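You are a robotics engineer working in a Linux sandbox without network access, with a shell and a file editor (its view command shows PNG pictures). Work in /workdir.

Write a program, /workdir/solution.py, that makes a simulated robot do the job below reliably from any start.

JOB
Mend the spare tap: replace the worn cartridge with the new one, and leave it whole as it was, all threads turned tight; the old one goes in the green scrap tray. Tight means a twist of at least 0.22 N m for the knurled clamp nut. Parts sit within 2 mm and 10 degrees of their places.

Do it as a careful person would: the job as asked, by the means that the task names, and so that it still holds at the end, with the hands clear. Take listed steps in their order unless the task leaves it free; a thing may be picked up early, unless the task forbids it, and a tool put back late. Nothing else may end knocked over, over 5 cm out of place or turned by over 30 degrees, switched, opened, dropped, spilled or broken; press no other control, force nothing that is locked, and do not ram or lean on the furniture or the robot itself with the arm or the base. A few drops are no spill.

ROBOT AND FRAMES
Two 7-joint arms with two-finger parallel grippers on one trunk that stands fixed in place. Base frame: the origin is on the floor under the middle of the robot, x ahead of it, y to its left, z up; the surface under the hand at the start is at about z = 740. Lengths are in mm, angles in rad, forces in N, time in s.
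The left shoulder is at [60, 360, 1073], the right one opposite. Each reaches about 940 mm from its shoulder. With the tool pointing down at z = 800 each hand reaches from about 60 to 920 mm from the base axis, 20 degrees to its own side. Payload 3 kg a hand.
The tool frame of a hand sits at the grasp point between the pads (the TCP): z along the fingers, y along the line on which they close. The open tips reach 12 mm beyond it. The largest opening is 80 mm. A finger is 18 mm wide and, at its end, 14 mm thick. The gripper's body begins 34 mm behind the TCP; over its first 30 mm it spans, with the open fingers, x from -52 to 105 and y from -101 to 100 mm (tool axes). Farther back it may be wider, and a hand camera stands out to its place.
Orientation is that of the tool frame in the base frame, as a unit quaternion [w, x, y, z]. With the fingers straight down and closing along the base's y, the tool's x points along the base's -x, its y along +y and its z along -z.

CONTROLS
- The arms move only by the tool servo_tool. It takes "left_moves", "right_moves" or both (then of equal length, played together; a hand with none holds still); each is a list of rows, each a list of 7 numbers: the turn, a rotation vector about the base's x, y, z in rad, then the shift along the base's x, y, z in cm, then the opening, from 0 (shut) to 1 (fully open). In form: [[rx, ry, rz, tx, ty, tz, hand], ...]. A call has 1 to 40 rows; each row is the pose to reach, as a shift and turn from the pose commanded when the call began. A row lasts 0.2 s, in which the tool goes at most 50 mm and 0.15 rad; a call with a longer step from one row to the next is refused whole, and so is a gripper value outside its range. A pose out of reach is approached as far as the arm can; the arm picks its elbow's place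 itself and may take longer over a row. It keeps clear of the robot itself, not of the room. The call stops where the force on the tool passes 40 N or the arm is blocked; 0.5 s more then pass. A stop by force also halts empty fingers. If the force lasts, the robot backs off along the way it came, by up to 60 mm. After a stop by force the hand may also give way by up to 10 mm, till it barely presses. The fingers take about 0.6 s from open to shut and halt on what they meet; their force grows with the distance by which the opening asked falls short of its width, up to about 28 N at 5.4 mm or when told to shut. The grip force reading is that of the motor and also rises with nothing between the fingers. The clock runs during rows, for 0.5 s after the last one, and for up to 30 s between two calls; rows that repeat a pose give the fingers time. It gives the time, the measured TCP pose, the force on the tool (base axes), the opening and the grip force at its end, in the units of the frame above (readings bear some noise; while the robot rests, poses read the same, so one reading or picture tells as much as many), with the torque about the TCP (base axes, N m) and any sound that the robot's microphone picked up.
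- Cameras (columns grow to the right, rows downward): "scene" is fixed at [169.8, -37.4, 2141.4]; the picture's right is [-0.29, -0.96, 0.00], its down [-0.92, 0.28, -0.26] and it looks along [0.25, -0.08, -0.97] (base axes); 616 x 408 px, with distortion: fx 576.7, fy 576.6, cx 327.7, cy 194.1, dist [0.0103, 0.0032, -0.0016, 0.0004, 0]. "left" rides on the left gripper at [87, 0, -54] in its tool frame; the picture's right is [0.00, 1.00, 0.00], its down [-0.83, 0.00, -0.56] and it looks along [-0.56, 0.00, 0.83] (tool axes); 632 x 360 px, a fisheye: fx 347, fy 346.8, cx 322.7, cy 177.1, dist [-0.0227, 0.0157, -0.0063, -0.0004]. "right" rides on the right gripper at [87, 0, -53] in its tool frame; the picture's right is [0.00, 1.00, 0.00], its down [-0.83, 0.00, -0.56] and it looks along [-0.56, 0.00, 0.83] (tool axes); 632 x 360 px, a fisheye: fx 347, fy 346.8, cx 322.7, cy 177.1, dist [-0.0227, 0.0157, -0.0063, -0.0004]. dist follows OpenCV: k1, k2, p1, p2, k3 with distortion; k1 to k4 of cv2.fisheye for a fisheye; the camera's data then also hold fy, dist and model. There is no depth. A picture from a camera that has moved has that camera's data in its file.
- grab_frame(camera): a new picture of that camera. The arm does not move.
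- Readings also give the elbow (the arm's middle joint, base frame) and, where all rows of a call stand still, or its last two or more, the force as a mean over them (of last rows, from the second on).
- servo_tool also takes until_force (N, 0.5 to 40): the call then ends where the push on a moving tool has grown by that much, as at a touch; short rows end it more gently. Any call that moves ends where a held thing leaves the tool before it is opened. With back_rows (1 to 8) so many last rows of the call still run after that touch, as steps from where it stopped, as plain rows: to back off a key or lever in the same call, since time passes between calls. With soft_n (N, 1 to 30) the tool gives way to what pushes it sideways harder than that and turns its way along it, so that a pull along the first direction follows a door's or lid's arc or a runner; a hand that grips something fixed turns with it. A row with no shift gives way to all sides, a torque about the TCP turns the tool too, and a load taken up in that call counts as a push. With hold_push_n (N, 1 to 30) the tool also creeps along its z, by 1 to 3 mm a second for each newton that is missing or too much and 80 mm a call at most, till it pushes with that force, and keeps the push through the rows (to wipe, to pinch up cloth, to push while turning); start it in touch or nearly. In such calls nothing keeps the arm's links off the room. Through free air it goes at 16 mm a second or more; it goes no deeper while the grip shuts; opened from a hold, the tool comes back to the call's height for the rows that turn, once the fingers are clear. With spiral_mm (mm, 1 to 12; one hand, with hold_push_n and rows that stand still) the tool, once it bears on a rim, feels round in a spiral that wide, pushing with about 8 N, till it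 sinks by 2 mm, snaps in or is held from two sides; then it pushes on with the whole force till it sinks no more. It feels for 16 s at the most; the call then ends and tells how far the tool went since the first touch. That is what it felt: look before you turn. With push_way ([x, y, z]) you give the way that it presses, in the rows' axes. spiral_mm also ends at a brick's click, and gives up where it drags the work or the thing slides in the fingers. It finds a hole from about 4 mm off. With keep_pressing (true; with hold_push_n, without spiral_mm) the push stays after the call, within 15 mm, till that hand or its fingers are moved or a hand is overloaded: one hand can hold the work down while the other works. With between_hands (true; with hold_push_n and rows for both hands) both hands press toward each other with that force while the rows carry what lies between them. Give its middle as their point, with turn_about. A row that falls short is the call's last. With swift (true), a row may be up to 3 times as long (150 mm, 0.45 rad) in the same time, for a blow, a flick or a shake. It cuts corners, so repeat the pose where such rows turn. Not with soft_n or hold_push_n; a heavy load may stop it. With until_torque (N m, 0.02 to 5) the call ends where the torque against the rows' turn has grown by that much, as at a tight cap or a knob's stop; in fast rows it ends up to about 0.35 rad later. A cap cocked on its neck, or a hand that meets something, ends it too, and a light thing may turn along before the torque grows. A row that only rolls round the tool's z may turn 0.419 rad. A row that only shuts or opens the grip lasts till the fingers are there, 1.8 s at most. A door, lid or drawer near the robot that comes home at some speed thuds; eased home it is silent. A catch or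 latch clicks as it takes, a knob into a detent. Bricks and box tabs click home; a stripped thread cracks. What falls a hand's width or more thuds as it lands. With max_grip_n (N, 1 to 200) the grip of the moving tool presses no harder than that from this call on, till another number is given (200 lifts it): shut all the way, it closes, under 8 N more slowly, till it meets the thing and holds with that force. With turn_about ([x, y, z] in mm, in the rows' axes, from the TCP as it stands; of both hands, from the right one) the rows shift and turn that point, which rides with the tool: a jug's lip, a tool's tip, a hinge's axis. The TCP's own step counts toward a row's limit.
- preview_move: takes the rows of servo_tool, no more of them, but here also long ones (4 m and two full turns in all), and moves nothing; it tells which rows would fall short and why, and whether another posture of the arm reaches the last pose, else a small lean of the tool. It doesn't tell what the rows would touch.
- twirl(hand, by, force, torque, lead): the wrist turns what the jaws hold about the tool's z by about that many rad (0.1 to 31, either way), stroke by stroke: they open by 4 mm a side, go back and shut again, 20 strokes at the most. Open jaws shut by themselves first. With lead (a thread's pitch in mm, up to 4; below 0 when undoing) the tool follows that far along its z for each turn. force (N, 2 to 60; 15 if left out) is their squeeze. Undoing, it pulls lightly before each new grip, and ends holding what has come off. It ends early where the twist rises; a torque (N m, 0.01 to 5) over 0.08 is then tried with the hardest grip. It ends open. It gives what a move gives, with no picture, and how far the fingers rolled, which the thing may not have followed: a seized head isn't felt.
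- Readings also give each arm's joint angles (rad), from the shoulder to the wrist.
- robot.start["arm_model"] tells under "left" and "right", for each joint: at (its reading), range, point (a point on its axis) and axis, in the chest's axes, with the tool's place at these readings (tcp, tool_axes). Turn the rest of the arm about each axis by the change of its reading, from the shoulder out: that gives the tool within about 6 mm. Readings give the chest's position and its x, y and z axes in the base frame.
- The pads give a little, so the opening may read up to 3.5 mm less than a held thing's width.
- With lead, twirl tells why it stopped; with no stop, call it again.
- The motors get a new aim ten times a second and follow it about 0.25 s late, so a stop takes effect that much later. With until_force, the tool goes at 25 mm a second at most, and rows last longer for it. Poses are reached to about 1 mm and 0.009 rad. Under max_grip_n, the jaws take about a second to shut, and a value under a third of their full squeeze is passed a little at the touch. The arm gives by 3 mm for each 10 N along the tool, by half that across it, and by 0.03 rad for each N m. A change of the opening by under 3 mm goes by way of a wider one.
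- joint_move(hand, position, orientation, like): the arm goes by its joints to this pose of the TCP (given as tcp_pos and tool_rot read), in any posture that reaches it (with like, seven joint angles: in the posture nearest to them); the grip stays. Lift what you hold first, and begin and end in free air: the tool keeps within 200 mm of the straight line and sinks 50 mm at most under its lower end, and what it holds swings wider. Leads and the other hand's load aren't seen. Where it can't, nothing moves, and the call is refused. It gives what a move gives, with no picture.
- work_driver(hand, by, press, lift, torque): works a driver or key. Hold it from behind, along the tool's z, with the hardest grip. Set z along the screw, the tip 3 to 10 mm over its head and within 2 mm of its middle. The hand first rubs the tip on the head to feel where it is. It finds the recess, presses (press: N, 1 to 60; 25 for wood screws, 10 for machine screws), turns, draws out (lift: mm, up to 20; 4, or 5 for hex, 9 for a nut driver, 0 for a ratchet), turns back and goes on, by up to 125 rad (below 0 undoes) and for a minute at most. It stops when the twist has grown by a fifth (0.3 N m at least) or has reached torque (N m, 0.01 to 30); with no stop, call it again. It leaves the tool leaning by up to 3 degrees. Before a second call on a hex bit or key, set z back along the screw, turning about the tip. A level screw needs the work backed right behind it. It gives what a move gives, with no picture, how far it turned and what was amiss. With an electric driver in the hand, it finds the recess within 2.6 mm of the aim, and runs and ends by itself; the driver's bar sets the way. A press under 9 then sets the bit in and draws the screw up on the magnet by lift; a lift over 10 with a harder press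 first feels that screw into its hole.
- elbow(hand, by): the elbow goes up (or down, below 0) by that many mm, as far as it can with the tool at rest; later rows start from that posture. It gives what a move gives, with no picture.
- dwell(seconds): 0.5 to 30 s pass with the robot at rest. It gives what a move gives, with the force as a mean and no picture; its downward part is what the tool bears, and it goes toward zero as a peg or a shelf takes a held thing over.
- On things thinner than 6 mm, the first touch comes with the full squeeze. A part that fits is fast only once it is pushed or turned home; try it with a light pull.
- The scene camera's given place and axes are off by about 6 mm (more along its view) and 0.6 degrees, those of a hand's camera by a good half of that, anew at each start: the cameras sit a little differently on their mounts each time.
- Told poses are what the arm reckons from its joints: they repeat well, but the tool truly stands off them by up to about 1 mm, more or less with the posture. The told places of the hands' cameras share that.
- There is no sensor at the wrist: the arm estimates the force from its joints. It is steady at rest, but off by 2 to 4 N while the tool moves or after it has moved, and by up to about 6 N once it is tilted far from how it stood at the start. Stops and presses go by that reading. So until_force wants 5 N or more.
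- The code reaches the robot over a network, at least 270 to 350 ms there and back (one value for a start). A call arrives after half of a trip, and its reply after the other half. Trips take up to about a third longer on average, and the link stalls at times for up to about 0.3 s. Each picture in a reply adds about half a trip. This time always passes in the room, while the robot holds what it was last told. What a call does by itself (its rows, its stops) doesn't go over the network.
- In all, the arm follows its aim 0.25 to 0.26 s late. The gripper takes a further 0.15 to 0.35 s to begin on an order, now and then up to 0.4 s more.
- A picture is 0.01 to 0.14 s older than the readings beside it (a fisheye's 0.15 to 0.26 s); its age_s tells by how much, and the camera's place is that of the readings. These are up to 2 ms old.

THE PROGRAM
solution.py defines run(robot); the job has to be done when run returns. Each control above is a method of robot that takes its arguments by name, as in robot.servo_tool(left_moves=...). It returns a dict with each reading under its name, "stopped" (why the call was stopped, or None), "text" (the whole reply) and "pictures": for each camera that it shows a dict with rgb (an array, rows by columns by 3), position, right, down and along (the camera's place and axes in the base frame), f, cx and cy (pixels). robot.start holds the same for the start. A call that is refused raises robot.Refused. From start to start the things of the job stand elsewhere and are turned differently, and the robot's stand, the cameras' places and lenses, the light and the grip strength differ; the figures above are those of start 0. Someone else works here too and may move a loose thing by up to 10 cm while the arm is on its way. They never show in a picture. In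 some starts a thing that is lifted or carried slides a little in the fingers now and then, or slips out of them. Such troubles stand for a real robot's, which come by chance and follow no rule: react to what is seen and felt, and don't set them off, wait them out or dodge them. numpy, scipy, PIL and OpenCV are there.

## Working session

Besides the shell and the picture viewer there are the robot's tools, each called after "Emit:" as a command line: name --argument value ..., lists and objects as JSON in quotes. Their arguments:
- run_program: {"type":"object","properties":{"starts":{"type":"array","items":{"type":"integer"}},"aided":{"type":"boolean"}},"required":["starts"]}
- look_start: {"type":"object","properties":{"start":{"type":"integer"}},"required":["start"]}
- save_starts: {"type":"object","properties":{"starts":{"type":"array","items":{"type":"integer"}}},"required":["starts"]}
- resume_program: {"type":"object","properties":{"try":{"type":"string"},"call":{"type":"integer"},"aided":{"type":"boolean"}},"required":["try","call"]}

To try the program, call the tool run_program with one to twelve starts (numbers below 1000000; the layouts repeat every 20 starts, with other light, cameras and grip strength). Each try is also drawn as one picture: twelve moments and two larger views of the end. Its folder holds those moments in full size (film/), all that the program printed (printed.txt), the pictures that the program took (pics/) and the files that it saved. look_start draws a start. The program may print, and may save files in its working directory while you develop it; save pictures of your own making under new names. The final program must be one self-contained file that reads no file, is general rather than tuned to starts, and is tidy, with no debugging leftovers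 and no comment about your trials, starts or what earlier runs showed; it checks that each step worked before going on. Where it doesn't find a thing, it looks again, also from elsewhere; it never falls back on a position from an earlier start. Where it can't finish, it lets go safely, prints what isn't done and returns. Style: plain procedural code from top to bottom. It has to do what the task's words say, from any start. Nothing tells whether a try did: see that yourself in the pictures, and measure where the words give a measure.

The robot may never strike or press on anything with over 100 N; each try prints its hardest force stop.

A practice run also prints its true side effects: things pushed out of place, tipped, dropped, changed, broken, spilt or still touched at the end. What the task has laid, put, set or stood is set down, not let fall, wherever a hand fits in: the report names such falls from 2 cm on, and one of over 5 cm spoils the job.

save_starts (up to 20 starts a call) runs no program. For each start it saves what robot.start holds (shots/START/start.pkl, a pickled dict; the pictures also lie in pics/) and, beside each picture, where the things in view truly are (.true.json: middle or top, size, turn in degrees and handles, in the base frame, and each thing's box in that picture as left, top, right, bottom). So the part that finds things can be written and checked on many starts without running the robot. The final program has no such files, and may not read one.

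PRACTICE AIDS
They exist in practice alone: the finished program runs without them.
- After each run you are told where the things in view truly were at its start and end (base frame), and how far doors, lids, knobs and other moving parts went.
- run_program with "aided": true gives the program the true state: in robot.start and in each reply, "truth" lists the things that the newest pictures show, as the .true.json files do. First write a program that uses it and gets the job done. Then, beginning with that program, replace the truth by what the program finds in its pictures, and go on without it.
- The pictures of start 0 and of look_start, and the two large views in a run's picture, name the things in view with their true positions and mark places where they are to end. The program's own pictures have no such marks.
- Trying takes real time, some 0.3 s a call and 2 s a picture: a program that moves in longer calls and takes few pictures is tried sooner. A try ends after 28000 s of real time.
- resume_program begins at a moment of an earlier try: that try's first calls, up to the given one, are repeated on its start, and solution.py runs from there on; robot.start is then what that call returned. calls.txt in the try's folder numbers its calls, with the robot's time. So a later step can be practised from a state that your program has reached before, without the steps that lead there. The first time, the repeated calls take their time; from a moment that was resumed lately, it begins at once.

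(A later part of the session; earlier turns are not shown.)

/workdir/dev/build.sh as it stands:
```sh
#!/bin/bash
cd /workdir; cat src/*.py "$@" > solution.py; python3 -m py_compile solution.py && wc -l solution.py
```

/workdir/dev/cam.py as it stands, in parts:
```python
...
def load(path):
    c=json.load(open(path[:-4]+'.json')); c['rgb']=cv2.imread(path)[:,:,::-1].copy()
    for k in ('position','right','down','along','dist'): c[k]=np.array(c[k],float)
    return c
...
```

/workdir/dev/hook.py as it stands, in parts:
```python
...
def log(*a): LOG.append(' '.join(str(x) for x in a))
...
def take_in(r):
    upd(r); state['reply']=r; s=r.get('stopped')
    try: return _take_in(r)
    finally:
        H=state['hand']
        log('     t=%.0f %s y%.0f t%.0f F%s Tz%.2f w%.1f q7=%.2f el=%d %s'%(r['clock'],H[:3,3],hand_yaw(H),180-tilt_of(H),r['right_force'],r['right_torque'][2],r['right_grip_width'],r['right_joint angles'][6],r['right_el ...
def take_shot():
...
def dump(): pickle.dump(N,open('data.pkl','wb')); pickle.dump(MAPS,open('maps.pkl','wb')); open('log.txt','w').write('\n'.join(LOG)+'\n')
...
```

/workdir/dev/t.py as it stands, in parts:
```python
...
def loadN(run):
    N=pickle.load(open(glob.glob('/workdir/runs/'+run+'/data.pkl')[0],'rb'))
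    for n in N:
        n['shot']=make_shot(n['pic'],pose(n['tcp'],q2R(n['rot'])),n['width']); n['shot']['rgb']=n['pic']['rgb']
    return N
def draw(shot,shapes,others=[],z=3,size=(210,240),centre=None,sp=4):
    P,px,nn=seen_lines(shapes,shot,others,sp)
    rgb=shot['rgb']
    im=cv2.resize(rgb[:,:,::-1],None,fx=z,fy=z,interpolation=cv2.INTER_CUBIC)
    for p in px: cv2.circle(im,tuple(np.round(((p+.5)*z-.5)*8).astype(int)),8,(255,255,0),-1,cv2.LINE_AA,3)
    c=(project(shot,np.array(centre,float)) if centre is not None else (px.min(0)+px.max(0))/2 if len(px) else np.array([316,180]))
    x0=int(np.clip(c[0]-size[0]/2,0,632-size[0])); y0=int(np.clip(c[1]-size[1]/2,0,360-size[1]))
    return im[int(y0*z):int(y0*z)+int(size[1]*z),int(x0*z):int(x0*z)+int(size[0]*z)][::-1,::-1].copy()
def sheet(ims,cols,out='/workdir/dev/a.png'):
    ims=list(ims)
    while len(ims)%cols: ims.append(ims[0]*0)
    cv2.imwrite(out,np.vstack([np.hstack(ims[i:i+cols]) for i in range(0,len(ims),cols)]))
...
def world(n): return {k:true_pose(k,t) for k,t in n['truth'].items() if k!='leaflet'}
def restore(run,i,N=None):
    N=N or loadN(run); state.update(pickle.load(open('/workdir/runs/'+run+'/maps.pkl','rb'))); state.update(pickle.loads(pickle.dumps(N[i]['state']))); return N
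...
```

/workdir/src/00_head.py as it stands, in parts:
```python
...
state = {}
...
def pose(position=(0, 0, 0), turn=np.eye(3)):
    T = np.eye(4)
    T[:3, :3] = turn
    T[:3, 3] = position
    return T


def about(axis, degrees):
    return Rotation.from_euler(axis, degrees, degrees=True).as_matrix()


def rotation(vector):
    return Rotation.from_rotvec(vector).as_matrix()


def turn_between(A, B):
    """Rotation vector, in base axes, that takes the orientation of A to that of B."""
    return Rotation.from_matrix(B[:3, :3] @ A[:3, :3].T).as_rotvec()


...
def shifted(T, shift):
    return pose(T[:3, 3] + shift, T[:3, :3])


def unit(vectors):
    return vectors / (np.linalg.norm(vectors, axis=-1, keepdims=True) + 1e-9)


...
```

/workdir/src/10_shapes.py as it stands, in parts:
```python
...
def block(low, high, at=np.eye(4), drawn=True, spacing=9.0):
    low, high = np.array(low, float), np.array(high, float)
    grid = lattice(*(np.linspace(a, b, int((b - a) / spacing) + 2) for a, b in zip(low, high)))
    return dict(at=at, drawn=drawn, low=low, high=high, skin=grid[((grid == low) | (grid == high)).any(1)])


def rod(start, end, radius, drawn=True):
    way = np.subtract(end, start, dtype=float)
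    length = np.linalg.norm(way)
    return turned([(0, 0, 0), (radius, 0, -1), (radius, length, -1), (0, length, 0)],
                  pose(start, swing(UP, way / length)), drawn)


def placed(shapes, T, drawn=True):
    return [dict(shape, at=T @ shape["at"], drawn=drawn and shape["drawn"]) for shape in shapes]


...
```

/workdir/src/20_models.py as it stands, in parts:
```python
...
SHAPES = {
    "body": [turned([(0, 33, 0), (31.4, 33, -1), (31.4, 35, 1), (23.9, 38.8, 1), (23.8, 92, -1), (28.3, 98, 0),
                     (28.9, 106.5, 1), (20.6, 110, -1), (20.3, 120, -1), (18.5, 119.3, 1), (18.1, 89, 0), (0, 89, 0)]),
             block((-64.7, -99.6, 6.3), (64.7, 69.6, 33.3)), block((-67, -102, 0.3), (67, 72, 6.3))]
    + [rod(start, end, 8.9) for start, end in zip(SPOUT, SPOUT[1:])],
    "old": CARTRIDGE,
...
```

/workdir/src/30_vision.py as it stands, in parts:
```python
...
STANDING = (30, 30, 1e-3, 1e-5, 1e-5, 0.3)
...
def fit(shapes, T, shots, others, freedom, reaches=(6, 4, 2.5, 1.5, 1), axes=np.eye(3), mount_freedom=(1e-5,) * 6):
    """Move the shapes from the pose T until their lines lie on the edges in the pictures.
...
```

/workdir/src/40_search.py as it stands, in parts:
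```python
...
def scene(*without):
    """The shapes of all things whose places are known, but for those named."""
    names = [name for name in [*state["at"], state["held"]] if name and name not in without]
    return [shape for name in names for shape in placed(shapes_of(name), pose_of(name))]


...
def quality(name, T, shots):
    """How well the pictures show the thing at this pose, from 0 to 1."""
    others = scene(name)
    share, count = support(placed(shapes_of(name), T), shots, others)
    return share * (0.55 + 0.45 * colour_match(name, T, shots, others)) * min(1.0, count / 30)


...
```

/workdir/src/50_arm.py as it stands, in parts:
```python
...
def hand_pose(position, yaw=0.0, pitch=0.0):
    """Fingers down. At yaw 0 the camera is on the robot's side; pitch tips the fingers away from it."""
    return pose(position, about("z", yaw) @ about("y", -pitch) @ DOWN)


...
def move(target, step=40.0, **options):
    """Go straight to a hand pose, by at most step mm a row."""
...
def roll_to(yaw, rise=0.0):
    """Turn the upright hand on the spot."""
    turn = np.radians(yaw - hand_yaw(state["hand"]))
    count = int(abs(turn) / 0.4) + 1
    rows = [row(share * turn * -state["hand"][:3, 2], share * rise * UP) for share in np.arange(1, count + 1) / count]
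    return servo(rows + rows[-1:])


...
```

```bash
cd /workdir; sed -n 1,12p runs/019_start1/calls.txt | cut -c1-200; awk '$0 ~ /16[0-9]\.|17[0-9]\./' runs/019_start1/calls.txt | cut -c1-200 | head -20; python3 -c "
import pickle,numpy as np
s=pickle.load(open('shots/0/start.pkl','rb'))
m=s['arm_model']['right']
for k,v in m.items(): print(k,v)
print(s.keys())
"; grep -o "q7=[-0-9.]* el=[-0-9]*" runs/014_start22/log.txt | awk '{printf "%s ", $2}' | sed 's/el=//g'
```

```text
1 2.7 s servo_tool
2 4.7 s servo_tool
3 5.1 s grab_frame
4 7.8 s servo_tool
5 8.2 s grab_frame
6 15.0 s servo_tool
7 15.4 s grab_frame
8 18.4 s servo_tool
9 18.8 s grab_frame
10 22.1 s servo_tool
11 22.4 s grab_frame
12 25.4 s servo_tool
76 161.1 s servo_tool
77 163.0 s servo_tool
78 166.6 s servo_tool
79 166.9 s grab_frame
80 174.4 s servo_tool
81 176.5 s servo_tool
82 176.8 s grab_frame
83 179.6 s servo_tool
at [0.0178, -0.39095, -0.00471, 2.38936, -0.00279, 1.14092, 0.01414]
range [[-2.86234, 2.86234], [-1.72788, 1.72788], [-2.86234, 2.86234], [0.10472, 3.03687], [-2.86234, 2.86234], [-0.57596, 3.12414], [-3.64774, 2.07694]]
point [[60.0, -360.0, 0.0], [60.0, -360.0, 0.0], [-60.4, -362.1, 292.2], [15.9, -361.2, 323.6], [399.5, -355.9, 239.4], [399.5, -355.9, 239.4], [487.7, -354.7, 132.6]]
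axis [[0.0, 0.0, 1.0], [-0.0177, 0.9998, 0.0], [-0.3809, -0.0068, 0.9246], [-0.0133, 0.9999, 0.0018], [0.9098, 0.0129, -0.4148], [-0.0145, 0.9999, -0.0007], [0.0022, -0.0006, -1.0]]
slides [False, False, False, False, False, False, False]
tcp [487.9, -354.8, 32.6]
tool_axes [[-1.0, -0.0004, -0.0022], [-0.0004, 1.0, -0.0006], [0.0022, -0.0006, -1.0]]
dict_keys(['stopped', 'text', 'clock', 'left_tcp_pos', 'left_tool_rot', 'left_force', 'left_torque', 'left_grip_width', 'left_grasp_force', 'left_joint angles', 'left_elbow', 'right_tcp_pos', 'right_tool_rot', 'right_force', 'right_torque', 'right_grip_width', 'right_grasp_force', 'right_joint angles', 'right_elbow', 'chest position', 'chest axes', 'pictures', 'arm_model'])
-347 -347 -345 -299 -340 -338 -340 -339 -339 -339 -337 -337 -337 -261 -247 -241 -241 -242 -247 -259 -341 -341 -341 -340 -363 -386 -389 -390 -390 -385 -366 -339 -335 -331 -331 -375 -374 -332 -332 -330 -372 -372 -330 -331 -331 -372 -372 -331 -331 -331 -371 -371 -331 -331 -330 -370 -370 -331 -331 -331 -369 -367 -352 -214 -213 -210 -209 -209 -215 -216 -340 -340 -339 -339 -340 -401 -421 -425 -425 -425 -419 -402 -339 -337 -337 -338 -306 -290 -282 -282 -282 -292 -299 -298 -289 -288 -293 -304 -339 -340 -339 -337 -337 -339 -401 -420 -426 -426 -421 -403 -339 -339 -339 -339 -339 -339 -216 -214 -209 -208 -210 -211 -339 -339 -337 -336 -336 -338 -343 -343 -345 -345 -315 -315 -346 -346 -346 -317 -317 -349 -349 -349 -318 -318 -346 -346 -346 -314 -314 -348 -348 -348 -316 -317 -350 -350 -322 -322 -331 -372 -365 -366 -366 -365 -373 -335 -334 -329 -324 -324 -332 -240 -226 -220 -222 -226 -242 -332 -330 -329 -327 -325 -335 -348 
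```

View /workdir/runs/019_start1/film.png

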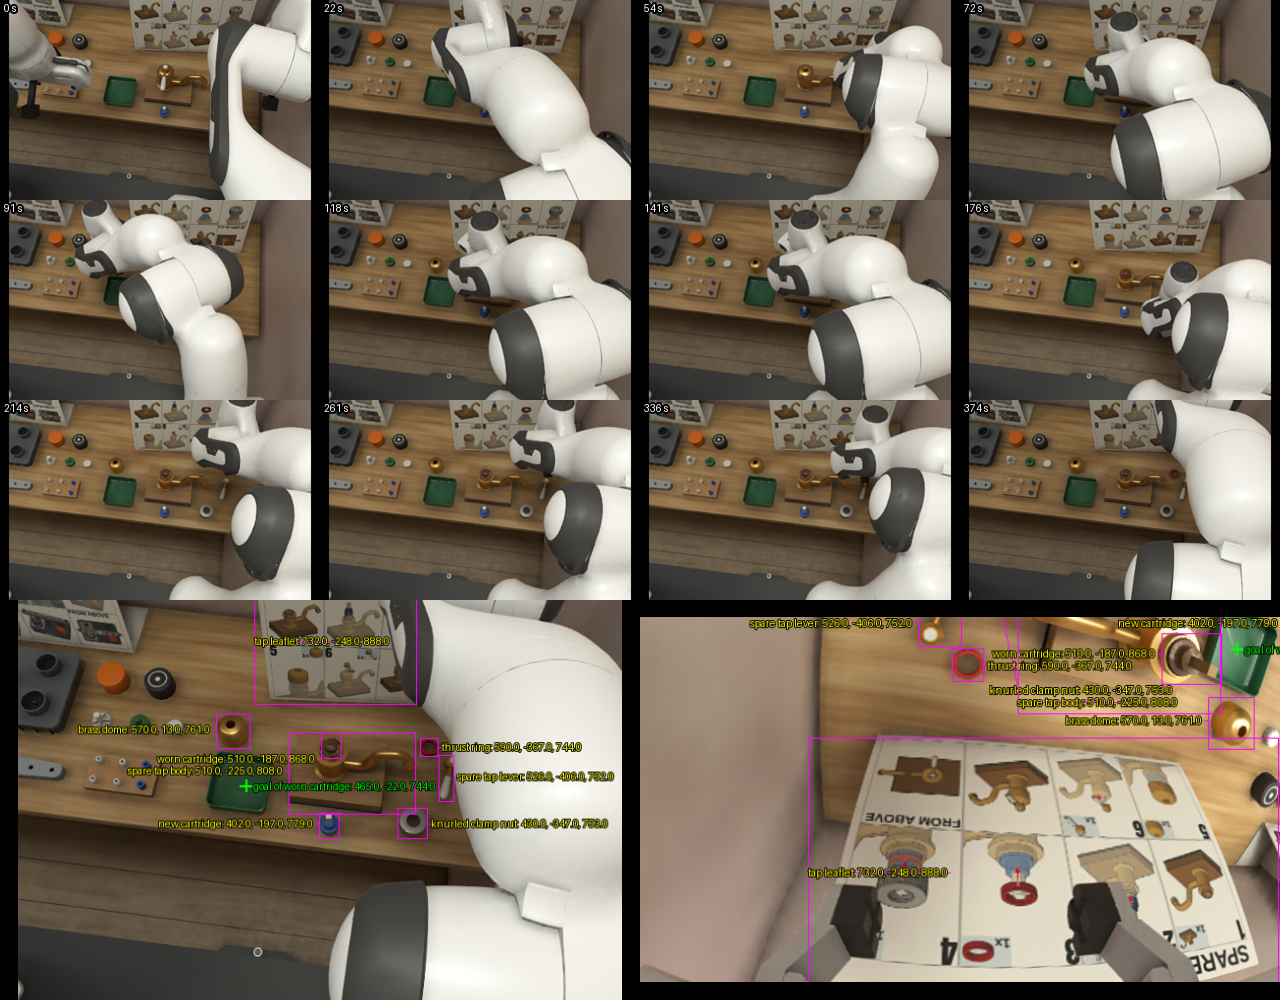

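```bash
cd /workdir; python3 - <<'E'
s=open('dev/hook.py').read()
s=s.replace("w%.1f q7=%.2f el=%d %s'","w%.1f q%s el=%d %s'").replace("r['right_joint angles'][6],r['right_elbow'][1]","np.array(r['right_joint angles']),r['right_elbow'][1]")
open('dev/hook.py','w').write(s)
E
cat > dev/c4.py <<'E'
def begin(robot):
    state.update(robot=robot,mount=np.eye(4),at={},last_seen={},held=None,stack=[],opening=0.0 if robot.start['right_grasp_force']>5 else min(1.0,robot.start['right_grip_width']/80)); take_in(robot.start)
def run(robot):
    begin(robot)
    try:
        move(hand_pose((430,-347,949),30),30); move(hand_pose((430,-347,820),30),30)
        r=robot.elbow(hand='right',by=100); log(r['text'][:300]); take_in(r)
        move(hand_pose((430,-347,949),30),30)
        r=robot.elbow(hand='right',by=100); log(r['text'][:300]); take_in(r)
        move(hand_pose((510,-187,949),30),30)
        move(hand_pose((590,-367,949),10),30)
        r=robot.elbow(hand='right',by=100); log(r['text'][:300]); take_in(r)
        move(hand_pose((590,-367,900),10),30)
        r=robot.elbow(hand='right',by=100); log(r['text'][:300]); take_in(r)
        move(hand_pose((590,-367,820),10),30)
        move(hand_pose((590,-367,949),10),30)
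        move(hand_pose((510,-187,949),30),30)
        move(hand_pose((430,-347,949),30),30); move(hand_pose((430,-347,820),30),30)
    finally: dump()
E
dev/build.sh dev/hook.py dev/c4.py
```

```text
1511 solution.py
```

Emit:
resume_program --try "019_start1" --call 79

```text
start 1: the program ran to its end; ended at 197 s after 15 calls; force stops 0; side effects: tp nut is still touched; picture: runs/020_start1/film.png
truly, at the start (base frame, mm): new cartridge middle [402.0, -197.0, 779.0], turned 8.0 degrees; spare tap lever middle [476.0, -187.0, 902.0], turned -90.0 degrees; brass dome middle [510.0, -187.0, 869.0], turned -90.0 degrees; green scrap tray top [465.0, -22.0, 744.0], turned -90.0 degrees; blue jet middle [435.0, 158.0, 757.0], turned -90.0 degrees; green scrap tray middle [465.0, -22.0, 754.0], turned -90.0 degrees; blue jet middle [475.0, 158.0, 757.0], turned -90.0 degrees; white jet middle [435.0, 203.0, 757.0], turned -90.0 degrees; white jet middle [475.0, 203.0, 757.0], turned -90.0 degrees; jet holder middle [455.0, 203.0, 747.0], turned -90.0 degrees; white jet middle [435.0, 248.0, 757.0], turned -90.0 degrees; white jet middle [475.0, 248.0, 757.0], turned -90.0 degrees; spare tap body middle [510.0, -225.0, 808.0], turned -90.0 degrees; knurled hub nut middle [565.0, 128.0, 749.0], turned -90.0 degrees
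truly, at the end (base frame, mm): new cartridge middle [402.0, -197.0, 779.0], turned 8.0 degrees; thrust ring middle [510.0, -187.0, 867.0], turned -90.0 degrees; spare tap lever middle [526.0, -406.0, 752.0], turned -100.0 degrees; knurled clamp nut middle [429.0, -347.0, 805.0], turned -84.0 degrees; brass dome middle [570.0, 13.0, 761.0], turned -90.0 degrees; worn cartridge middle [510.0, -187.0, 868.0], turned -90.0 degrees; green scrap tray top [465.0, -22.0, 744.0], turned -90.0 degrees; spare tap body middle [510.0, -225.0, 808.0], turned -90.0 degrees; tap leaflet middle [732.0, -248.0, 888.0], turned -85.0 degrees; green scrap tray middle [465.0, -22.0, 754.0], turned -90.0 degrees
```

```bash
cd /workdir; cut -c1-250 runs/020_start1/log.txt
```

```text
     t=167 [ 509.9 -187.   949.5] y145 t0 F[-1.9, 1.7, 0.4] Tz-0.10 w49.8 q[-0.3 -0.   0.7  2.4  0.   0.7 -2.2] el=-329  
     t=171 [ 429.9 -346.7  948.6] y30 t1 F[-2.4, 0.4, -0.6] Tz0.00 w49.8 q[-0.5 -0.4  0.6  2.8  0.3  0.7 -0.7] el=-287  
     t=173 [ 430.3 -347.8  820.1] y30 t0 F[-2.6, 0.0, -0.3] Tz0.08 w49.8 q[-0.7  0.1  0.6  2.8 -0.3  0.3 -0.3] el=-386  
clock: 174.7
left_tcp_pos: [399.5, 429.5, 1199.6]
left_tool_rot: [0.0, 0.0, 1.0, 0.0]
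left_force: [-0.6, 0.8, 0.6]
left_torque: [-0.06, -0.2, 0.0]
left_grip_width: 80.0
left_grasp_force: 0.0
left_joint angles: [0.419, -0.764, -0.438, 2.353, -0.298, 1.508, 0.112]
left_elbow: [-76.0, 459.0, 1352.9]
ri
     t=175 [ 430.2 -347.8  820.2] y30 t0 F[-1.3, 1.2, -0.7] Tz0.07 w49.8 q[-0.7  0.1  0.6  2.8 -0.3  0.3 -0.3] el=-385  
     t=177 [ 429.5 -346.6  949.3] y30 t0 F[-1.3, 0.6, -1.1] Tz-0.09 w49.8 q[-0.6 -0.4  0.7  2.8  0.4  0.7 -0.8] el=-275  
clock: 178.1
left_tcp_pos: [399.5, 429.5, 1199.6]
left_tool_rot: [0.0, 0.0, 1.0, 0.0]
left_force: [-1.5, 2.7, -0.1]
left_torque: [-0.2, -0.29, -0.06]
left_grip_width: 80.0
left_grasp_force: 0.1
left_joint angles: [0.419, -0.764, -0.438, 2.353, -0.298, 1.508, 0.112]
left_elbow: [-76.0, 459.0, 1352.9]
     t=178 [ 429.6 -346.4  948.9] y30 t0 F[-2.0, -1.1, -2.2] Tz-0.06 w49.8 q[-0.5 -0.4  0.5  2.8  0.3  0.7 -0.7] el=-298  
     t=180 [ 510.4 -186.8  949. ] y30 t0 F[-1.7, -0.2, -0.8] Tz0.02 w49.4 q[-0.4 -0.   0.8  2.4  0.   0.7 -0.2] el=-328  
     t=183 [ 589.6 -367.4  949. ] y10 t0 F[-3.1, 0.4, -1.4] Tz0.06 w49.4 q[-0.6  0.1  0.6  2.3 -0.1  0.8 -0.1] el=-384  
clock: 183.8
left_tcp_pos: [399.5, 429.5, 1199.6]
left_tool_rot: [0.0, 0.0, 1.0, 0.0]
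left_force: [-2.0, 1.6, -0.1]
left_torque: [-0.12, -0.3, -0.03]
left_grip_width: 80.0
left_grasp_force: 0.0
left_joint angles: [0.419, -0.764, -0.438, 2.353, -0.298, 1.508, 0.112]
left_elbow: [-76.0, 459.0, 1352.9]
     t=184 [ 589.8 -367.2  948.7] y10 t0 F[-1.9, 0.3, -1.4] Tz0.07 w49.4 q[-0.6  0.1  0.6  2.3 -0.1  0.8 -0.1] el=-384  
     t=185 [ 589.8 -366.7  900.6] y10 t0 F[-1.8, -0.9, -0.4] Tz-0.01 w49.4 q[-0.6  0.2  0.6  2.3 -0.2  0.7 -0. ] el=-404  
clock: 186.4
left_tcp_pos: [399.6, 429.5, 1199.6]
left_tool_rot: [0.0, 0.0, 1.0, 0.0]
left_force: [-1.5, 2.0, -0.3]
left_torque: [-0.2, -0.19, -0.1]
left_grip_width: 80.0
left_grasp_force: 0.1
left_joint angles: [0.419, -0.764, -0.438, 2.353, -0.298, 1.508, 0.112]
left_elbow: [-76.0, 459.0, 1352.9]

     t=186 [ 589.9 -366.8  900.2] y10 t0 F[-2.0, -0.6, -0.9] Tz-0.03 w49.4 q[-0.6  0.2  0.6  2.3 -0.2  0.7 -0. ] el=-404  
     t=188 [ 590.9 -367.3  819.9] y10 t0 F[-0.2, 0.1, -1.2] Tz-0.02 w49.4 q[-0.5  0.4  0.5  2.3 -0.4  0.5  0.1] el=-426  
     t=190 [ 589.  -367.2  949. ] y10 t0 F[-2.0, -0.3, -0.5] Tz-0.10 w49.4 q[-0.6  0.1  0.6  2.3 -0.1  0.8 -0.1] el=-385  
     t=193 [ 510.3 -186.6  948.9] y30 t0 F[-2.2, -0.1, 0.3] Tz0.09 w49.4 q[-0.4 -0.   0.8  2.4  0.   0.7 -0.2] el=-328  
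     t=195 [ 430.2 -347.4  949.2] y30 t0 F[-0.6, 0.8, -1.5] Tz-0.07 w49.4 q[-0.5 -0.4  0.5  2.8  0.3  0.7 -0.7] el=-300  
     t=197 [ 429.6 -346.8  820.4] y30 t0 F[-2.5, 1.5, -0.6] Tz0.06 w49.4 q[-0.6  0.1  0.5  2.8 -0.2  0.3 -0.3] el=-379  
```

```bash
cd /workdir; cat > dev/c4.py <<'E'
def begin(robot):
    state.update(robot=robot,mount=np.eye(4),at={},last_seen={},held=None,stack=[],opening=0.0 if robot.start['right_grasp_force']>5 else min(1.0,robot.start['right_grip_width']/80)); take_in(robot.start)
def tuck(goal=-0.2):
    q=np.array(state['reply']['right_joint angles']); d=q[2]-goal
    like=q+d*np.array([1,0,-1,0,0,0,0])
    x,y,z,w=Rotation.from_matrix(state['hand'][:3,:3]).as_quat()
    log('tuck',like)
    take_in(state['robot'].joint_move(hand='right',position=state['hand'][:3,3].tolist(),orientation=[w,x,y,z],like=like.tolist()))
def run(robot):
    begin(robot)
    try:
        move(hand_pose((430,-347,949),30),30); tuck(); move(hand_pose((430,-347,820),30),30)
        move(hand_pose((430,-347,949),30),30)
        move(hand_pose((510,-187,949),30),30)
        move(hand_pose((590,-367,949),10),30)
        move(hand_pose((590,-367,820),10),30)
        move(hand_pose((590,-367,949),10),30)
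        move(hand_pose((510,-187,949),145),30); 
        move(hand_pose((510,-187,1000),145),30);move(hand_pose((510,-187,949),145),30); roll_to(-55);
        move(hand_pose((570,20,949),30),30); move(hand_pose((570,20,840),30),30); move(hand_pose((570,20,949),30),30)
        move(hand_pose((510,-187,949),145),30); 
        move(hand_pose((590,-367,949),10),30); tuck()
        move(hand_pose((590,-367,820),10),30)
        move(hand_pose((590,-367,949),10),30)
        move(hand_pose((430,-347,949),30),30); move(hand_pose((430,-347,820),30),30)
    finally: dump()
E
dev/build.sh dev/hook.py dev/c4.py
```

```text
1518 solution.py
```

Emit:
resume_program --try "019_start1" --call 79

```text
start 1: the program ran to its end; ended at 220 s after 22 calls; force stops 0; side effects: none; picture: runs/021_start1/film.png
truly, at the start (base frame, mm): new cartridge middle [402.0, -197.0, 779.0], turned 8.0 degrees; spare tap lever middle [476.0, -187.0, 902.0], turned -90.0 degrees; brass dome middle [510.0, -187.0, 869.0], turned -90.0 degrees; green scrap tray top [465.0, -22.0, 744.0], turned -90.0 degrees; blue jet middle [435.0, 158.0, 757.0], turned -90.0 degrees; green scrap tray middle [465.0, -22.0, 754.0], turned -90.0 degrees; blue jet middle [475.0, 158.0, 757.0], turned -90.0 degrees; white jet middle [435.0, 203.0, 757.0], turned -90.0 degrees; white jet middle [475.0, 203.0, 757.0], turned -90.0 degrees; jet holder middle [455.0, 203.0, 747.0], turned -90.0 degrees; white jet middle [435.0, 248.0, 757.0], turned -90.0 degrees; white jet middle [475.0, 248.0, 757.0], turned -90.0 degrees; spare tap body middle [510.0, -225.0, 808.0], turned -90.0 degrees; knurled hub nut middle [565.0, 128.0, 749.0], turned -90.0 degrees
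truly, at the end (base frame, mm): new cartridge middle [402.0, -197.0, 779.0], turned 8.0 degrees; thrust ring middle [510.0, -187.0, 867.0], turned -90.0 degrees; spare tap lever middle [526.0, -406.0, 752.0], turned -100.0 degrees; knurled clamp nut middle [599.0, -99.0, 765.0], turned -130.0 degrees; brass dome middle [570.0, 13.0, 761.0], turned -90.0 degrees; worn cartridge middle [510.0, -187.0, 868.0], turned -90.0 degrees; green scrap tray top [465.0, -22.0, 744.0], turned -90.0 degrees; spare tap body middle [510.0, -225.0, 808.0], turned -90.0 degrees; tap leaflet middle [732.0, -248.0, 888.0], turned -85.0 degrees; green scrap tray middle [465.0, -22.0, 754.0], turned -90.0 degrees
```

```bash
cd /workdir; cut -c1-250 runs/021_start1/log.txt
```

```text
     t=167 [ 510.  -187.2  949.3] y145 t0 F[-1.9, 1.7, 0.4] Tz-0.10 w49.8 q[-0.3 -0.   0.7  2.4  0.   0.7 -2.2] el=-329  
     t=171 [ 430.1 -346.5  949.6] y30 t0 F[-2.6, 0.3, -0.7] Tz-0.03 w49.5 q[-0.5 -0.4  0.6  2.8  0.3  0.7 -0.7] el=-287  
tuck [ 0.3 -0.4 -0.2  2.8  0.3  0.7 -0.7]
     t=173 [ 430.1 -346.4  949.7] y30 t0 F[-1.5, -0.2, 0.0] Tz0.13 w49.5 q[-0.1 -0.3  0.1  2.8  0.   0.7 -0.5] el=-351  
     t=175 [ 429.9 -346.5  819.8] y30 t0 F[-2.4, -1.2, -0.2] Tz-0.13 w49.5 q[-0.1  0.1  0.1  2.8 -0.1  0.2 -0.4] el=-359  
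     t=177 [ 429.7 -347.8  949.4] y30 t0 F[-1.4, 1.6, -1.2] Tz-0.06 w49.5 q[-0.1 -0.3  0.1  2.8  0.   0.7 -0.5] el=-350  
     t=180 [ 510.4 -186.6  948.2] y30 t0 F[-2.1, 0.6, 0.1] Tz-0.08 w49.5 q[ 0.1 -0.   0.3  2.4  0.   0.7 -0.2] el=-331  
     t=182 [ 589.8 -367.4  949.4] y10 t0 F[-1.6, 0.5, -1.8] Tz0.10 w49.5 q[-0.1  0.1  0.1  2.3 -0.   0.8 -0.2] el=-365  
     t=184 [ 590.  -366.5  820.1] y10 t0 F[-1.4, 0.8, -0.7] Tz0.04 w49.5 q[-0.1  0.4  0.1  2.3 -0.1  0.5 -0.1] el=-372  
     t=186 [ 589.7 -367.4  949.2] y10 t0 F[-1.3, 1.2, -1.1] Tz-0.12 w49.5 q[-0.1  0.1  0.1  2.3 -0.   0.8 -0.2] el=-365  
     t=191 [ 509.8 -186.7  948.7] y145 t0 F[-1.8, -0.4, -0.9] Tz0.02 w48.4 q[ 0.1 -0.   0.3  2.4 -0.   0.7 -2.2] el=-330  
     t=192 [ 510.5 -187.1 1000. ] y145 t0 F[-0.9, 0.5, -1.2] Tz0.00 w48.4 q[ 0.1 -0.1  0.3  2.4  0.   0.9 -2.2] el=-332  
     t=194 [ 509.9 -187.1  948.8] y145 t0 F[-1.8, -0.6, -0.6] Tz-0.09 w48.4 q[ 0.1 -0.   0.3  2.4  0.   0.7 -2.2] el=-331  
     t=196 [ 510.1 -186.8  949.3] y-55 t1 F[-1.3, 0.7, -0.2] Tz-0.09 w48.4 q[ 0.1 -0.   0.3  2.4  0.   0.7  1.3] el=-331  
     t=200 [570.   19.4 948.6] y30 t0 F[-1.3, 0.3, -1.3] Tz0.12 w48.4 q[ 0.1  0.5  0.5  1.9 -0.3  0.9  0.3] el=-288  
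     t=202 [570.5  19.9 839.7] y30 t0 F[-1.3, 0.7, -2.2] Tz0.00 w48.4 q[ 0.2  0.6  0.5  1.9 -0.4  0.7  0.4] el=-271  
     t=204 [569.5  20.4 949.4] y30 t0 F[-1.4, 0.2, -1.0] Tz0.03 w48.4 q[ 0.2  0.5  0.5  1.8 -0.3  0.9  0.3] el=-287  
     t=206 [538.8 -85.2 950.1] y89 t0 F[-2.1, -0.7, 1.5] Tz-0.05 w0.0 q[-0.2  0.2  0.8  2.2 -0.2  0.8 -0.9] el=-333 STOP stopped in row 9: the held thing left the tool 
     t=209 [ 590.5 -366.6  948.3] y10 t0 F[-1.5, 1.1, -0.1] Tz-0.09 w0.0 q[-0.4  0.1  0.4  2.3 -0.1  0.8 -0.1] el=-376  
tuck [ 0.2  0.1 -0.2  2.3 -0.1  0.8 -0.1]
     t=211 [ 591.  -366.5  948.5] y10 t0 F[-1.4, 0.3, 1.2] Tz-0.07 w0.0 q[ 0.   0.1 -0.1  2.3  0.   0.8 -0.2] el=-358  
     t=213 [ 589.5 -367.   819.1] y10 t0 F[-2.6, 0.4, -0.2] Tz-0.04 w0.0 q[ 0.1  0.4 -0.1  2.3  0.1  0.5 -0.2] el=-350  
     t=215 [ 590.  -367.5  950.1] y10 t0 F[-0.8, 0.6, 1.4] Tz-0.15 w0.0 q[ 0.1  0.1 -0.1  2.3  0.   0.8 -0.2] el=-358  
     t=218 [ 429.8 -346.7  948.7] y30 t0 F[-0.5, -0.3, 1.5] Tz0.09 w0.0 q[ 0.1 -0.3 -0.1  2.8 -0.1  0.7 -0.5] el=-372  
     t=220 [ 429.9 -347.2  819.9] y30 t0 F[-0.4, 0.8, 0.3] Tz-0.09 w0.0 q[ 0.1  0.1 -0.1  2.8  0.   0.2 -0.5] el=-352  
```

```bash
cd /workdir; grep -n "tray" runs/019_start5/log.txt | cut -c1-170 | head -24; cat > /tmp/a.py <<'E'
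exec(open('/workdir/dev/t.py').read())
ims=[]
for run in ('019_start5','019_start3'):
    N=loadN(run)
    idx=[i for i,n in enumerate(N) if n['tag']=='set_down old'][:3]
    print(idx)
    for i in idx:
        restore(run,i,N); T=world(N[i])['tray']
        ims.append(draw(N[i]['shot'],placed(SHAPES['tray'],T),scene('tray'),z=1.6,size=(300,260),sp=8))
sheet(ims,3)
E
python3 /tmp/a.py
```

```text
17:   search tray standing q=0.36 c=[416.3 -23.7 754. ] yaw -0.1 tilt 0.0  TRUE tray(c=[415.0, -22.0, 754.0] yaw -90 tilt 0) 
173:   search tray standing q=0.25 c=[413.1 -23.9 754. ] yaw -0.3 tilt 0.0  TRUE tray(c=[415.0, -22.0, 754.0] yaw -90 tilt 0) 
174:   examine tray False q=0.25 c=[413.1 -23.9 754. ] yaw -0.3 tilt 0.0  TRUE tray(c=[415.0, -22.0, 754.0] yaw -90 tilt 0) 1.1s
178:   search tray standing q=0.50 c=[413.5 -24.  754. ] yaw -0.5 tilt 0.0  TRUE tray(c=[415.0, -22.0, 754.0] yaw -90 tilt 0) 
179:   search tray standing q=0.23 c=[402. -40. 754.] yaw -0.5 tilt 0.0  TRUE tray(c=[415.0, -22.0, 754.0] yaw -90 tilt 0) 
180:   search tray standing q=0.32 c=[414.9 -40.2 754. ] yaw -0.5 tilt 0.0  TRUE tray(c=[415.0, -22.0, 754.0] yaw -90 tilt 0) 
181:   search tray standing q=0.12 c=[427.7  59.1 754. ] yaw -1.6 tilt 0.0  TRUE tray(c=[415.0, -22.0, 754.0] yaw -90 tilt 0) 
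182:   search tray standing q=0.25 c=[372.2 -23.9 754. ] yaw 0.0 tilt 0.0  TRUE tray(c=[415.0, -22.0, 754.0] yaw -90 tilt 0) 
188:   search tray standing q=0.28 c=[416.5 -23.6 754. ] yaw 0.5 tilt 0.0  TRUE tray(c=[415.0, -22.0, 754.0] yaw -90 tilt 0) 
189:   examine tray False q=0.28 c=[416.5 -23.6 754. ] yaw 0.5 tilt 0.0  TRUE tray(c=[415.0, -22.0, 754.0] yaw -90 tilt 0) 1.2s
193:   search tray standing q=0.40 c=[414.5 -23.8 754. ] yaw -1.3 tilt 0.0  TRUE tray(c=[415.0, -22.0, 754.0] yaw -90 tilt 0) 
194:   search tray standing q=0.29 c=[414.9 -13.5 754. ] yaw -1.7 tilt 0.0  TRUE tray(c=[415.0, -22.0, 754.0] yaw -90 tilt 0) 
195:   search tray standing q=0.23 c=[420.4 -26.8 754. ] yaw 80.2 tilt 0.0  TRUE tray(c=[415.0, -22.0, 754.0] yaw -90 tilt 0) 
196:   search tray standing q=0.22 c=[370.7 -23.8 754. ] yaw 0.2 tilt 0.0  TRUE tray(c=[415.0, -22.0, 754.0] yaw -90 tilt 0) 
197:   search tray standing q=0.12 c=[395.6 -64.8 754. ] yaw -1.2 tilt 0.0  TRUE tray(c=[415.0, -22.0, 754.0] yaw -90 tilt 0) 
201:   search tray standing q=0.35 c=[415.6 -23.7 754. ] yaw -1.4 tilt 0.0  TRUE tray(c=[415.0, -22.0, 754.0] yaw -90 tilt 0) 
202:   search tray standing q=0.22 c=[416.3 -39.1 754. ] yaw -0.8 tilt 0.0  TRUE tray(c=[415.0, -22.0, 754.0] yaw -90 tilt 0) 
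203:   search tray standing q=0.15 c=[395.9 -39.2 754. ] yaw 0.1 tilt 0.0  TRUE tray(c=[415.0, -22.0, 754.0] yaw -90 tilt 0) 
204:   search tray standing q=0.13 c=[417.1  18.5 754. ] yaw -0.9 tilt 0.0  TRUE tray(c=[415.0, -22.0, 754.0] yaw -90 tilt 0) 
205:   search tray standing q=0.19 c=[370.7 -23.8 754. ] yaw 0.2 tilt 0.0  TRUE tray(c=[415.0, -22.0, 754.0] yaw -90 tilt 0) 
208:   search tray standing q=0.35 c=[417.9 -23.3 754. ] yaw 1.1 tilt 0.0  TRUE tray(c=[415.0, -22.0, 754.0] yaw -90 tilt 0) 
209:   search tray standing q=0.22 c=[418.1 -37.5 754. ] yaw -0.0 tilt 0.0  TRUE tray(c=[415.0, -22.0, 754.0] yaw -90 tilt 0) 
210:   search tray standing q=0.12 c=[369.9 -23.3 754. ] yaw -0.6 tilt 0.0  TRUE tray(c=[415.0, -22.0, 754.0] yaw -90 tilt 0) 
211:   search tray standing q=0.11 c=[498.5 192.2 754. ] yaw -0.6 tilt 0.0  TRUE tray(c=[415.0, -22.0, 754.0] yaw -90 tilt 0) 
[25, 26, 27]
[24, 25]
```

View /workdir/dev/a.png

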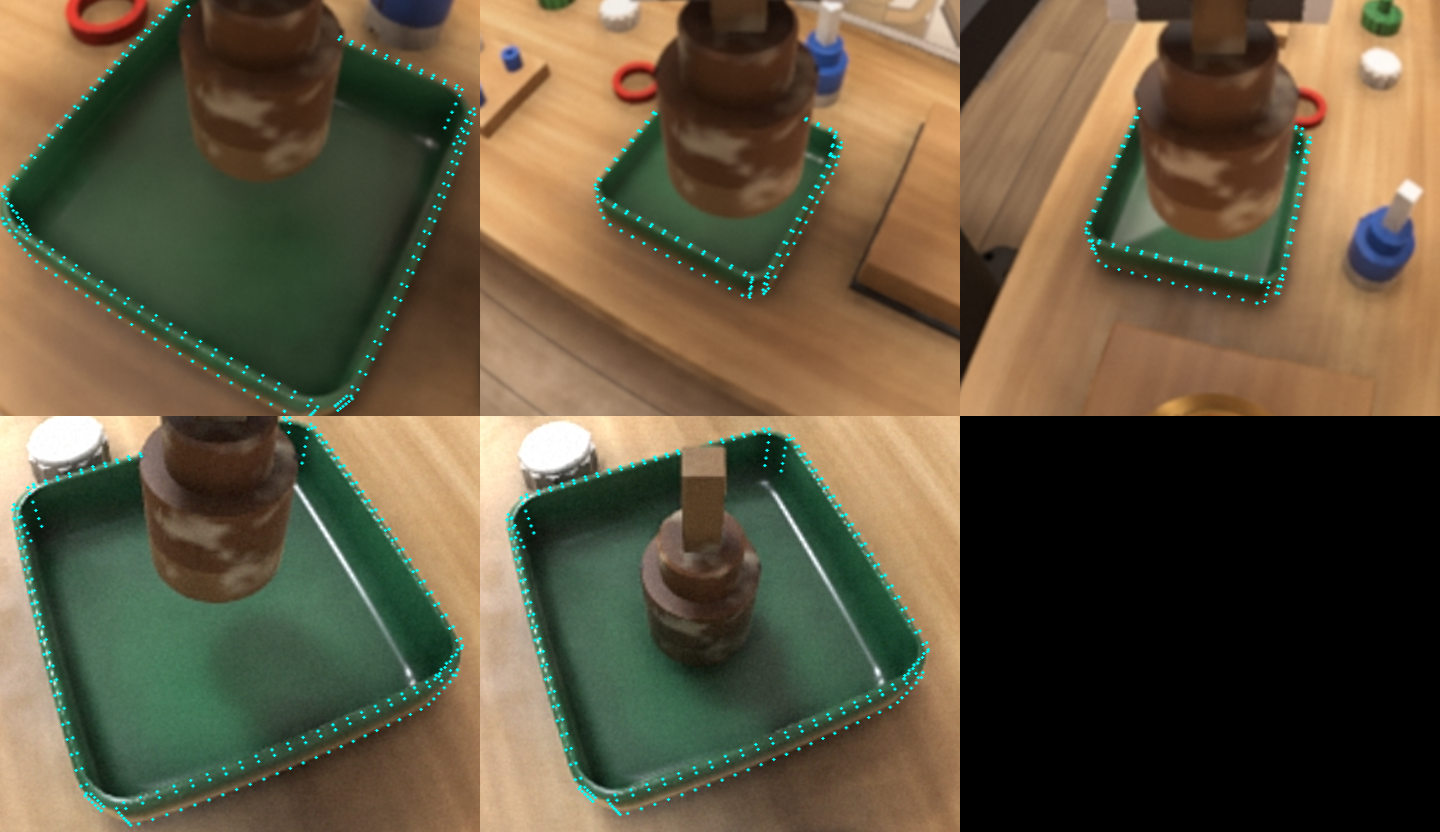

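```bash
cd /workdir; cat > /tmp/a.py <<'E'
exec(open('/workdir/dev/t.py').read())
cases=[]
for run in ('019_start5','019_start3','019_start16','019_start1','014_start22'):
    N=loadN(run)
    idx=[0,1]+[i for i,n in enumerate(N) if n['tag']=='set_down old'][:7]
    for i in idx:
        if 'tray' in N[i]['truth'] or i<2: cases.append((run,i,N))
def model(r,h,rad):
    return [block((-54,-54,0),(54,54,4),drawn=False)]+[s for a in (0,90,180,270) for s in placed([block((52,-48,1),(53.5,48,26),drawn=False),rod((r,-45,h),(r,45,h),rad)],pose(turn=about('z',a)))]
old=SHAPES['tray']
for key in ('old',(54,27.5,.3),(55,27.5,.3),(55.5,27.5,.3),(55,27,.6),(54.5,27,.6),(56,27.5,.3)):
    SHAPES['tray']=old if key=='old' else model(*key)
    out=[];err=[]
    for run,i,N in cases:
        restore(run,max(i,6),N); state['hand']=N[i]['state']['hand']; T=world(N[max(i,6)])['tray']
        if i<2: state['held']=None
        F=fit(SHAPES['tray'],shifted(T,(2,-2,0)),[N[i]['shot']],scene('tray'),STANDING)
        out.append(quality('tray',F,[N[i]['shot']])); err.append(np.linalg.norm(F[:3,3]-T[:3,3]))
    print(key,np.round(out,2),'err %.1f %.1f'%(np.median(err),np.max(err)))
E
python3 /tmp/a.py
```

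```text
old [0.51 0.26 0.33 0.4  0.35 0.5  0.4  0.38 0.39 0.51 0.54 0.34 0.34 0.54 0.37 0.38 0.39 0.55 0.35 0.46 0.42 0.35 0.33] err 1.7 3.1
(54, 27.5, 0.3) [0.69 0.37 0.5  0.67 0.57 0.82 0.68 0.6  0.5  0.84 0.76 0.42 0.43 0.8  0.57 0.58 0.53 0.82 0.48 0.72 0.64 0.55 0.47] err 2.3 3.2
(55, 27.5, 0.3) [0.53 0.37 0.45 0.52 0.65 0.67 0.58 0.63 0.5  0.76 0.64 0.47 0.48 0.85 0.57 0.33 0.41 0.77 0.44 0.74 0.62 0.45 0.45] err 2.9 4.4
(55.5, 27.5, 0.3) [0.47 0.37 0.4  0.43 0.64 0.54 0.51 0.62 0.51 0.65 0.57 0.44 0.51 0.77 0.48 0.44 0.42 0.63 0.44 0.69 0.57 0.43 0.45] err 3.5 5.1
(55, 27, 0.6) [0.52 0.33 0.32 0.44 0.53 0.66 0.49 0.51 0.45 0.73 0.62 0.49 0.5  0.78 0.52 0.46 0.35 0.74 0.4  0.72 0.57 0.33 0.29] err 2.3 4.3
(54.5, 27, 0.6) [0.59 0.34 0.41 0.51 0.47 0.74 0.56 0.45 0.44 0.79 0.68 0.46 0.49 0.73 0.53 0.5  0.43 0.78 0.41 0.72 0.58 0.37 0.34] err 2.1 3.4
(56, 27.5, 0.3) [0.44 0.37 0.39 0.44 0.56 0.48 0.43 0.57 0.51 0.59 0.5  0.42 0.46 0.62 0.42 0.4  0.4  0.49 0.45 0.82 0.48 0.38 0.38] err 3.3 5.8
```

```bash
cd /workdir; sed -i "s/for key in .*/for key in ((53,27.5,.3),(53.5,27.5,.3),(53.5,28,.3),(54,28,.1),(53.5,28,.1),(53,28,.1),(53.5,27.5,.1)):/; s/block((52,-48,1),(53.5,48,26)/block((51,-48,1),(52.5,48,26)/" /tmp/a.py; python3 /tmp/a.py; cat runs/014_start22/log.txt runs/019_start*/log.txt | grep -E "confirm|check_seat|check_grasp" | awk '{k=$1" "$2; match($0,/q=[0-9.]*/); a[k]=a[k]" "substr($0,RSTART+4,2)} END{for(k in a) print k":"a[k]}' | sort | cut -c1-260
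```

```text
(53, 27.5, 0.3) [0.81 0.49 0.46 0.54 0.58 0.68 0.54 0.61 0.71 0.73 0.72 0.55 0.6  0.79 0.6  0.42 0.47 0.71 0.65 0.68 0.76 0.42 0.45] err 1.5 3.2
(53.5, 27.5, 0.3) [0.75 0.39 0.53 0.61 0.6  0.73 0.7  0.65 0.57 0.81 0.77 0.56 0.5  0.69 0.49 0.58 0.56 0.71 0.54 0.71 0.64 0.53 0.5 ] err 1.9 3.0
(53.5, 28, 0.3) [0.74 0.38 0.53 0.62 0.59 0.74 0.71 0.64 0.56 0.82 0.77 0.51 0.47 0.69 0.5  0.61 0.57 0.71 0.53 0.71 0.64 0.55 0.5 ] err 2.1 3.2
(54, 28, 0.1) [0.69 0.38 0.52 0.63 0.59 0.84 0.72 0.6  0.52 0.83 0.76 0.5  0.51 0.63 0.58 0.62 0.54 0.84 0.49 0.72 0.6  0.56 0.48] err 2.5 3.7
(53.5, 28, 0.1) [0.75 0.39 0.66 0.65 0.62 0.75 0.74 0.68 0.56 0.82 0.78 0.59 0.54 0.7  0.5  0.73 0.67 0.72 0.54 0.73 0.65 0.67 0.6 ] err 2.2 3.3
(53, 28, 0.1) [0.8  0.49 0.54 0.56 0.6  0.69 0.57 0.66 0.71 0.72 0.74 0.69 0.75 0.76 0.57 0.55 0.54 0.72 0.64 0.7  0.76 0.49 0.5 ] err 1.6 3.6
(53.5, 27.5, 0.1) [0.76 0.4  0.63 0.64 0.64 0.74 0.74 0.69 0.58 0.82 0.78 0.64 0.59 0.71 0.49 0.66 0.64 0.72 0.55 0.73 0.66 0.61 0.59] err 1.9 3.2
!! check_seat: !  ! 
!! confirm: ! 
check_grasp dome: 52 61 52 38 44 60 55 62 65 32 49 64 47 40 43 55
check_grasp lever: 64 38 59 59 62 57 49 59 41 55 59 57 45 44 47
check_grasp new: 60 59 67 64 65 54
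check_grasp nut: 42 62 59 49 43 64 43 54 61 64 48 61 68 67 34 63
check_grasp old: 50 42 49 52 47 48 32 34 41 41 38 39 38 41 37 40 40 42 41 39 40 35
check_grasp ring: 60 67 61 61 65 68 64 65 65 62 66 65 61 62 50 61 56
check_seat dome: 45 56 34
check_seat lever: 58
check_seat new: 57 56 38
check_seat nut: 65 66 58 61 58 59
check_seat ring: 67 54 45
confirm body: 44 52 53 54 59 58 58 61 56 50 48 53 54 57 46 54 54 54 61 61 59 60 58 46 45 51 54 54 57 59 57 61 58 42 41 49 50 48 53
confirm dome: 64 65 60 63 61 59 60 65
confirm lever: 66 67 68 64 64 59 60 33 39 43 40 27 25 23 31 43 30 21 42 38 36 24 19 37 45 49 35 22 31 40 33 38
confirm new: 59 72 68
confirm nut: 66 66 72 72 69 69 70 58
confirm old: 49 53 51
confirm ring: 71 67 72 70 64 73 69 69
confirm tray: 39 41 42
```

```bash
cd /workdir; cat > /tmp/a.py <<'E'
exec(open('/workdir/dev/t.py').read())
from scipy.optimize import least_squares
r=pickle.load(open('/workdir/shots/0/start.pkl','rb')); m=r['arm_model']['right']
def fk(q):
    R=np.eye(3); t=np.zeros(3)
    for i in range(7):
        a=np.array(m['axis'][i]); p=np.array(m['point'][i])
        if i==3: el=R@p+t
        Q=rotation(unit(a)*(q[i]-m['at'][i])); t=R@(p-Q@p)+t; R=R@Q
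    c=np.array(r['chest position'])
    return pose(R@m['tcp']+t+c,R@np.array(m['tool_axes']).T),el+c
def ik(H,q3):
    def res(q):
        T,_=fk(q); return np.r_[T[:3,3]-H[:3,3],300*turn_between(T,H),300*(q[2]-q3)]
    return least_squares(res,[0,0.2,q3,2.3,0,0.7,0]).x
for p in ((610,-187,876),(610,-187,808),(500,-197,808),(690,-187,760),(590,-367,753),(690,-400,753),(430,-400,753),(400,-197,808)):
    print(p,[int(fk(ik(hand_pose(p,30),q3))[1][1]) for q3 in (-0.2,0,0.3,0.5,0.8)],end=' dev ')
    H=hand_pose((*p[:2],950),30); a,b=ik(H,0.8),ik(H,-0.2)
    print(fk((a+b)/2)[0][:3,3]-H[:3,3])
H=hand_pose((570,20,950),30); a,b=ik(H,0.8),ik(H,-0.2);print(fk((a+b)/2)[0][:3,3]-H[:3,3])
E
python3 /tmp/a.py
```

```text
(610, -187, 876) [-282, -303, -334, -358, -403] dev [ -6.23  -1.07 -21.69]
(610, -187, 808) [-262, -292, -337, -371, -430] dev [ -6.23  -1.07 -21.69]
(500, -197, 808) [-277, -299, -333, -360, -412] dev [0.77 0.67 3.93]
(690, -187, 760) [-249, -285, -340, -377, -433] dev [-13.01   2.02 -38.29]
(590, -367, 753) [-321, -363, -425, -467, -535] dev [ -2.74  -0.2  -10.14]
(690, -400, 753) [-338, -377, -436, -475, -533] dev [-10.21   4.49 -34.07]
(430, -400, 753) [-324, -380, -452, -485, -545] dev [ 3.35  1.25 18.48]
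(400, -197, 808) [-292, -304, -323, -339, -372] dev [ 2.2   2.86 18.01]
[-11.16  -3.12 -35.03]
```

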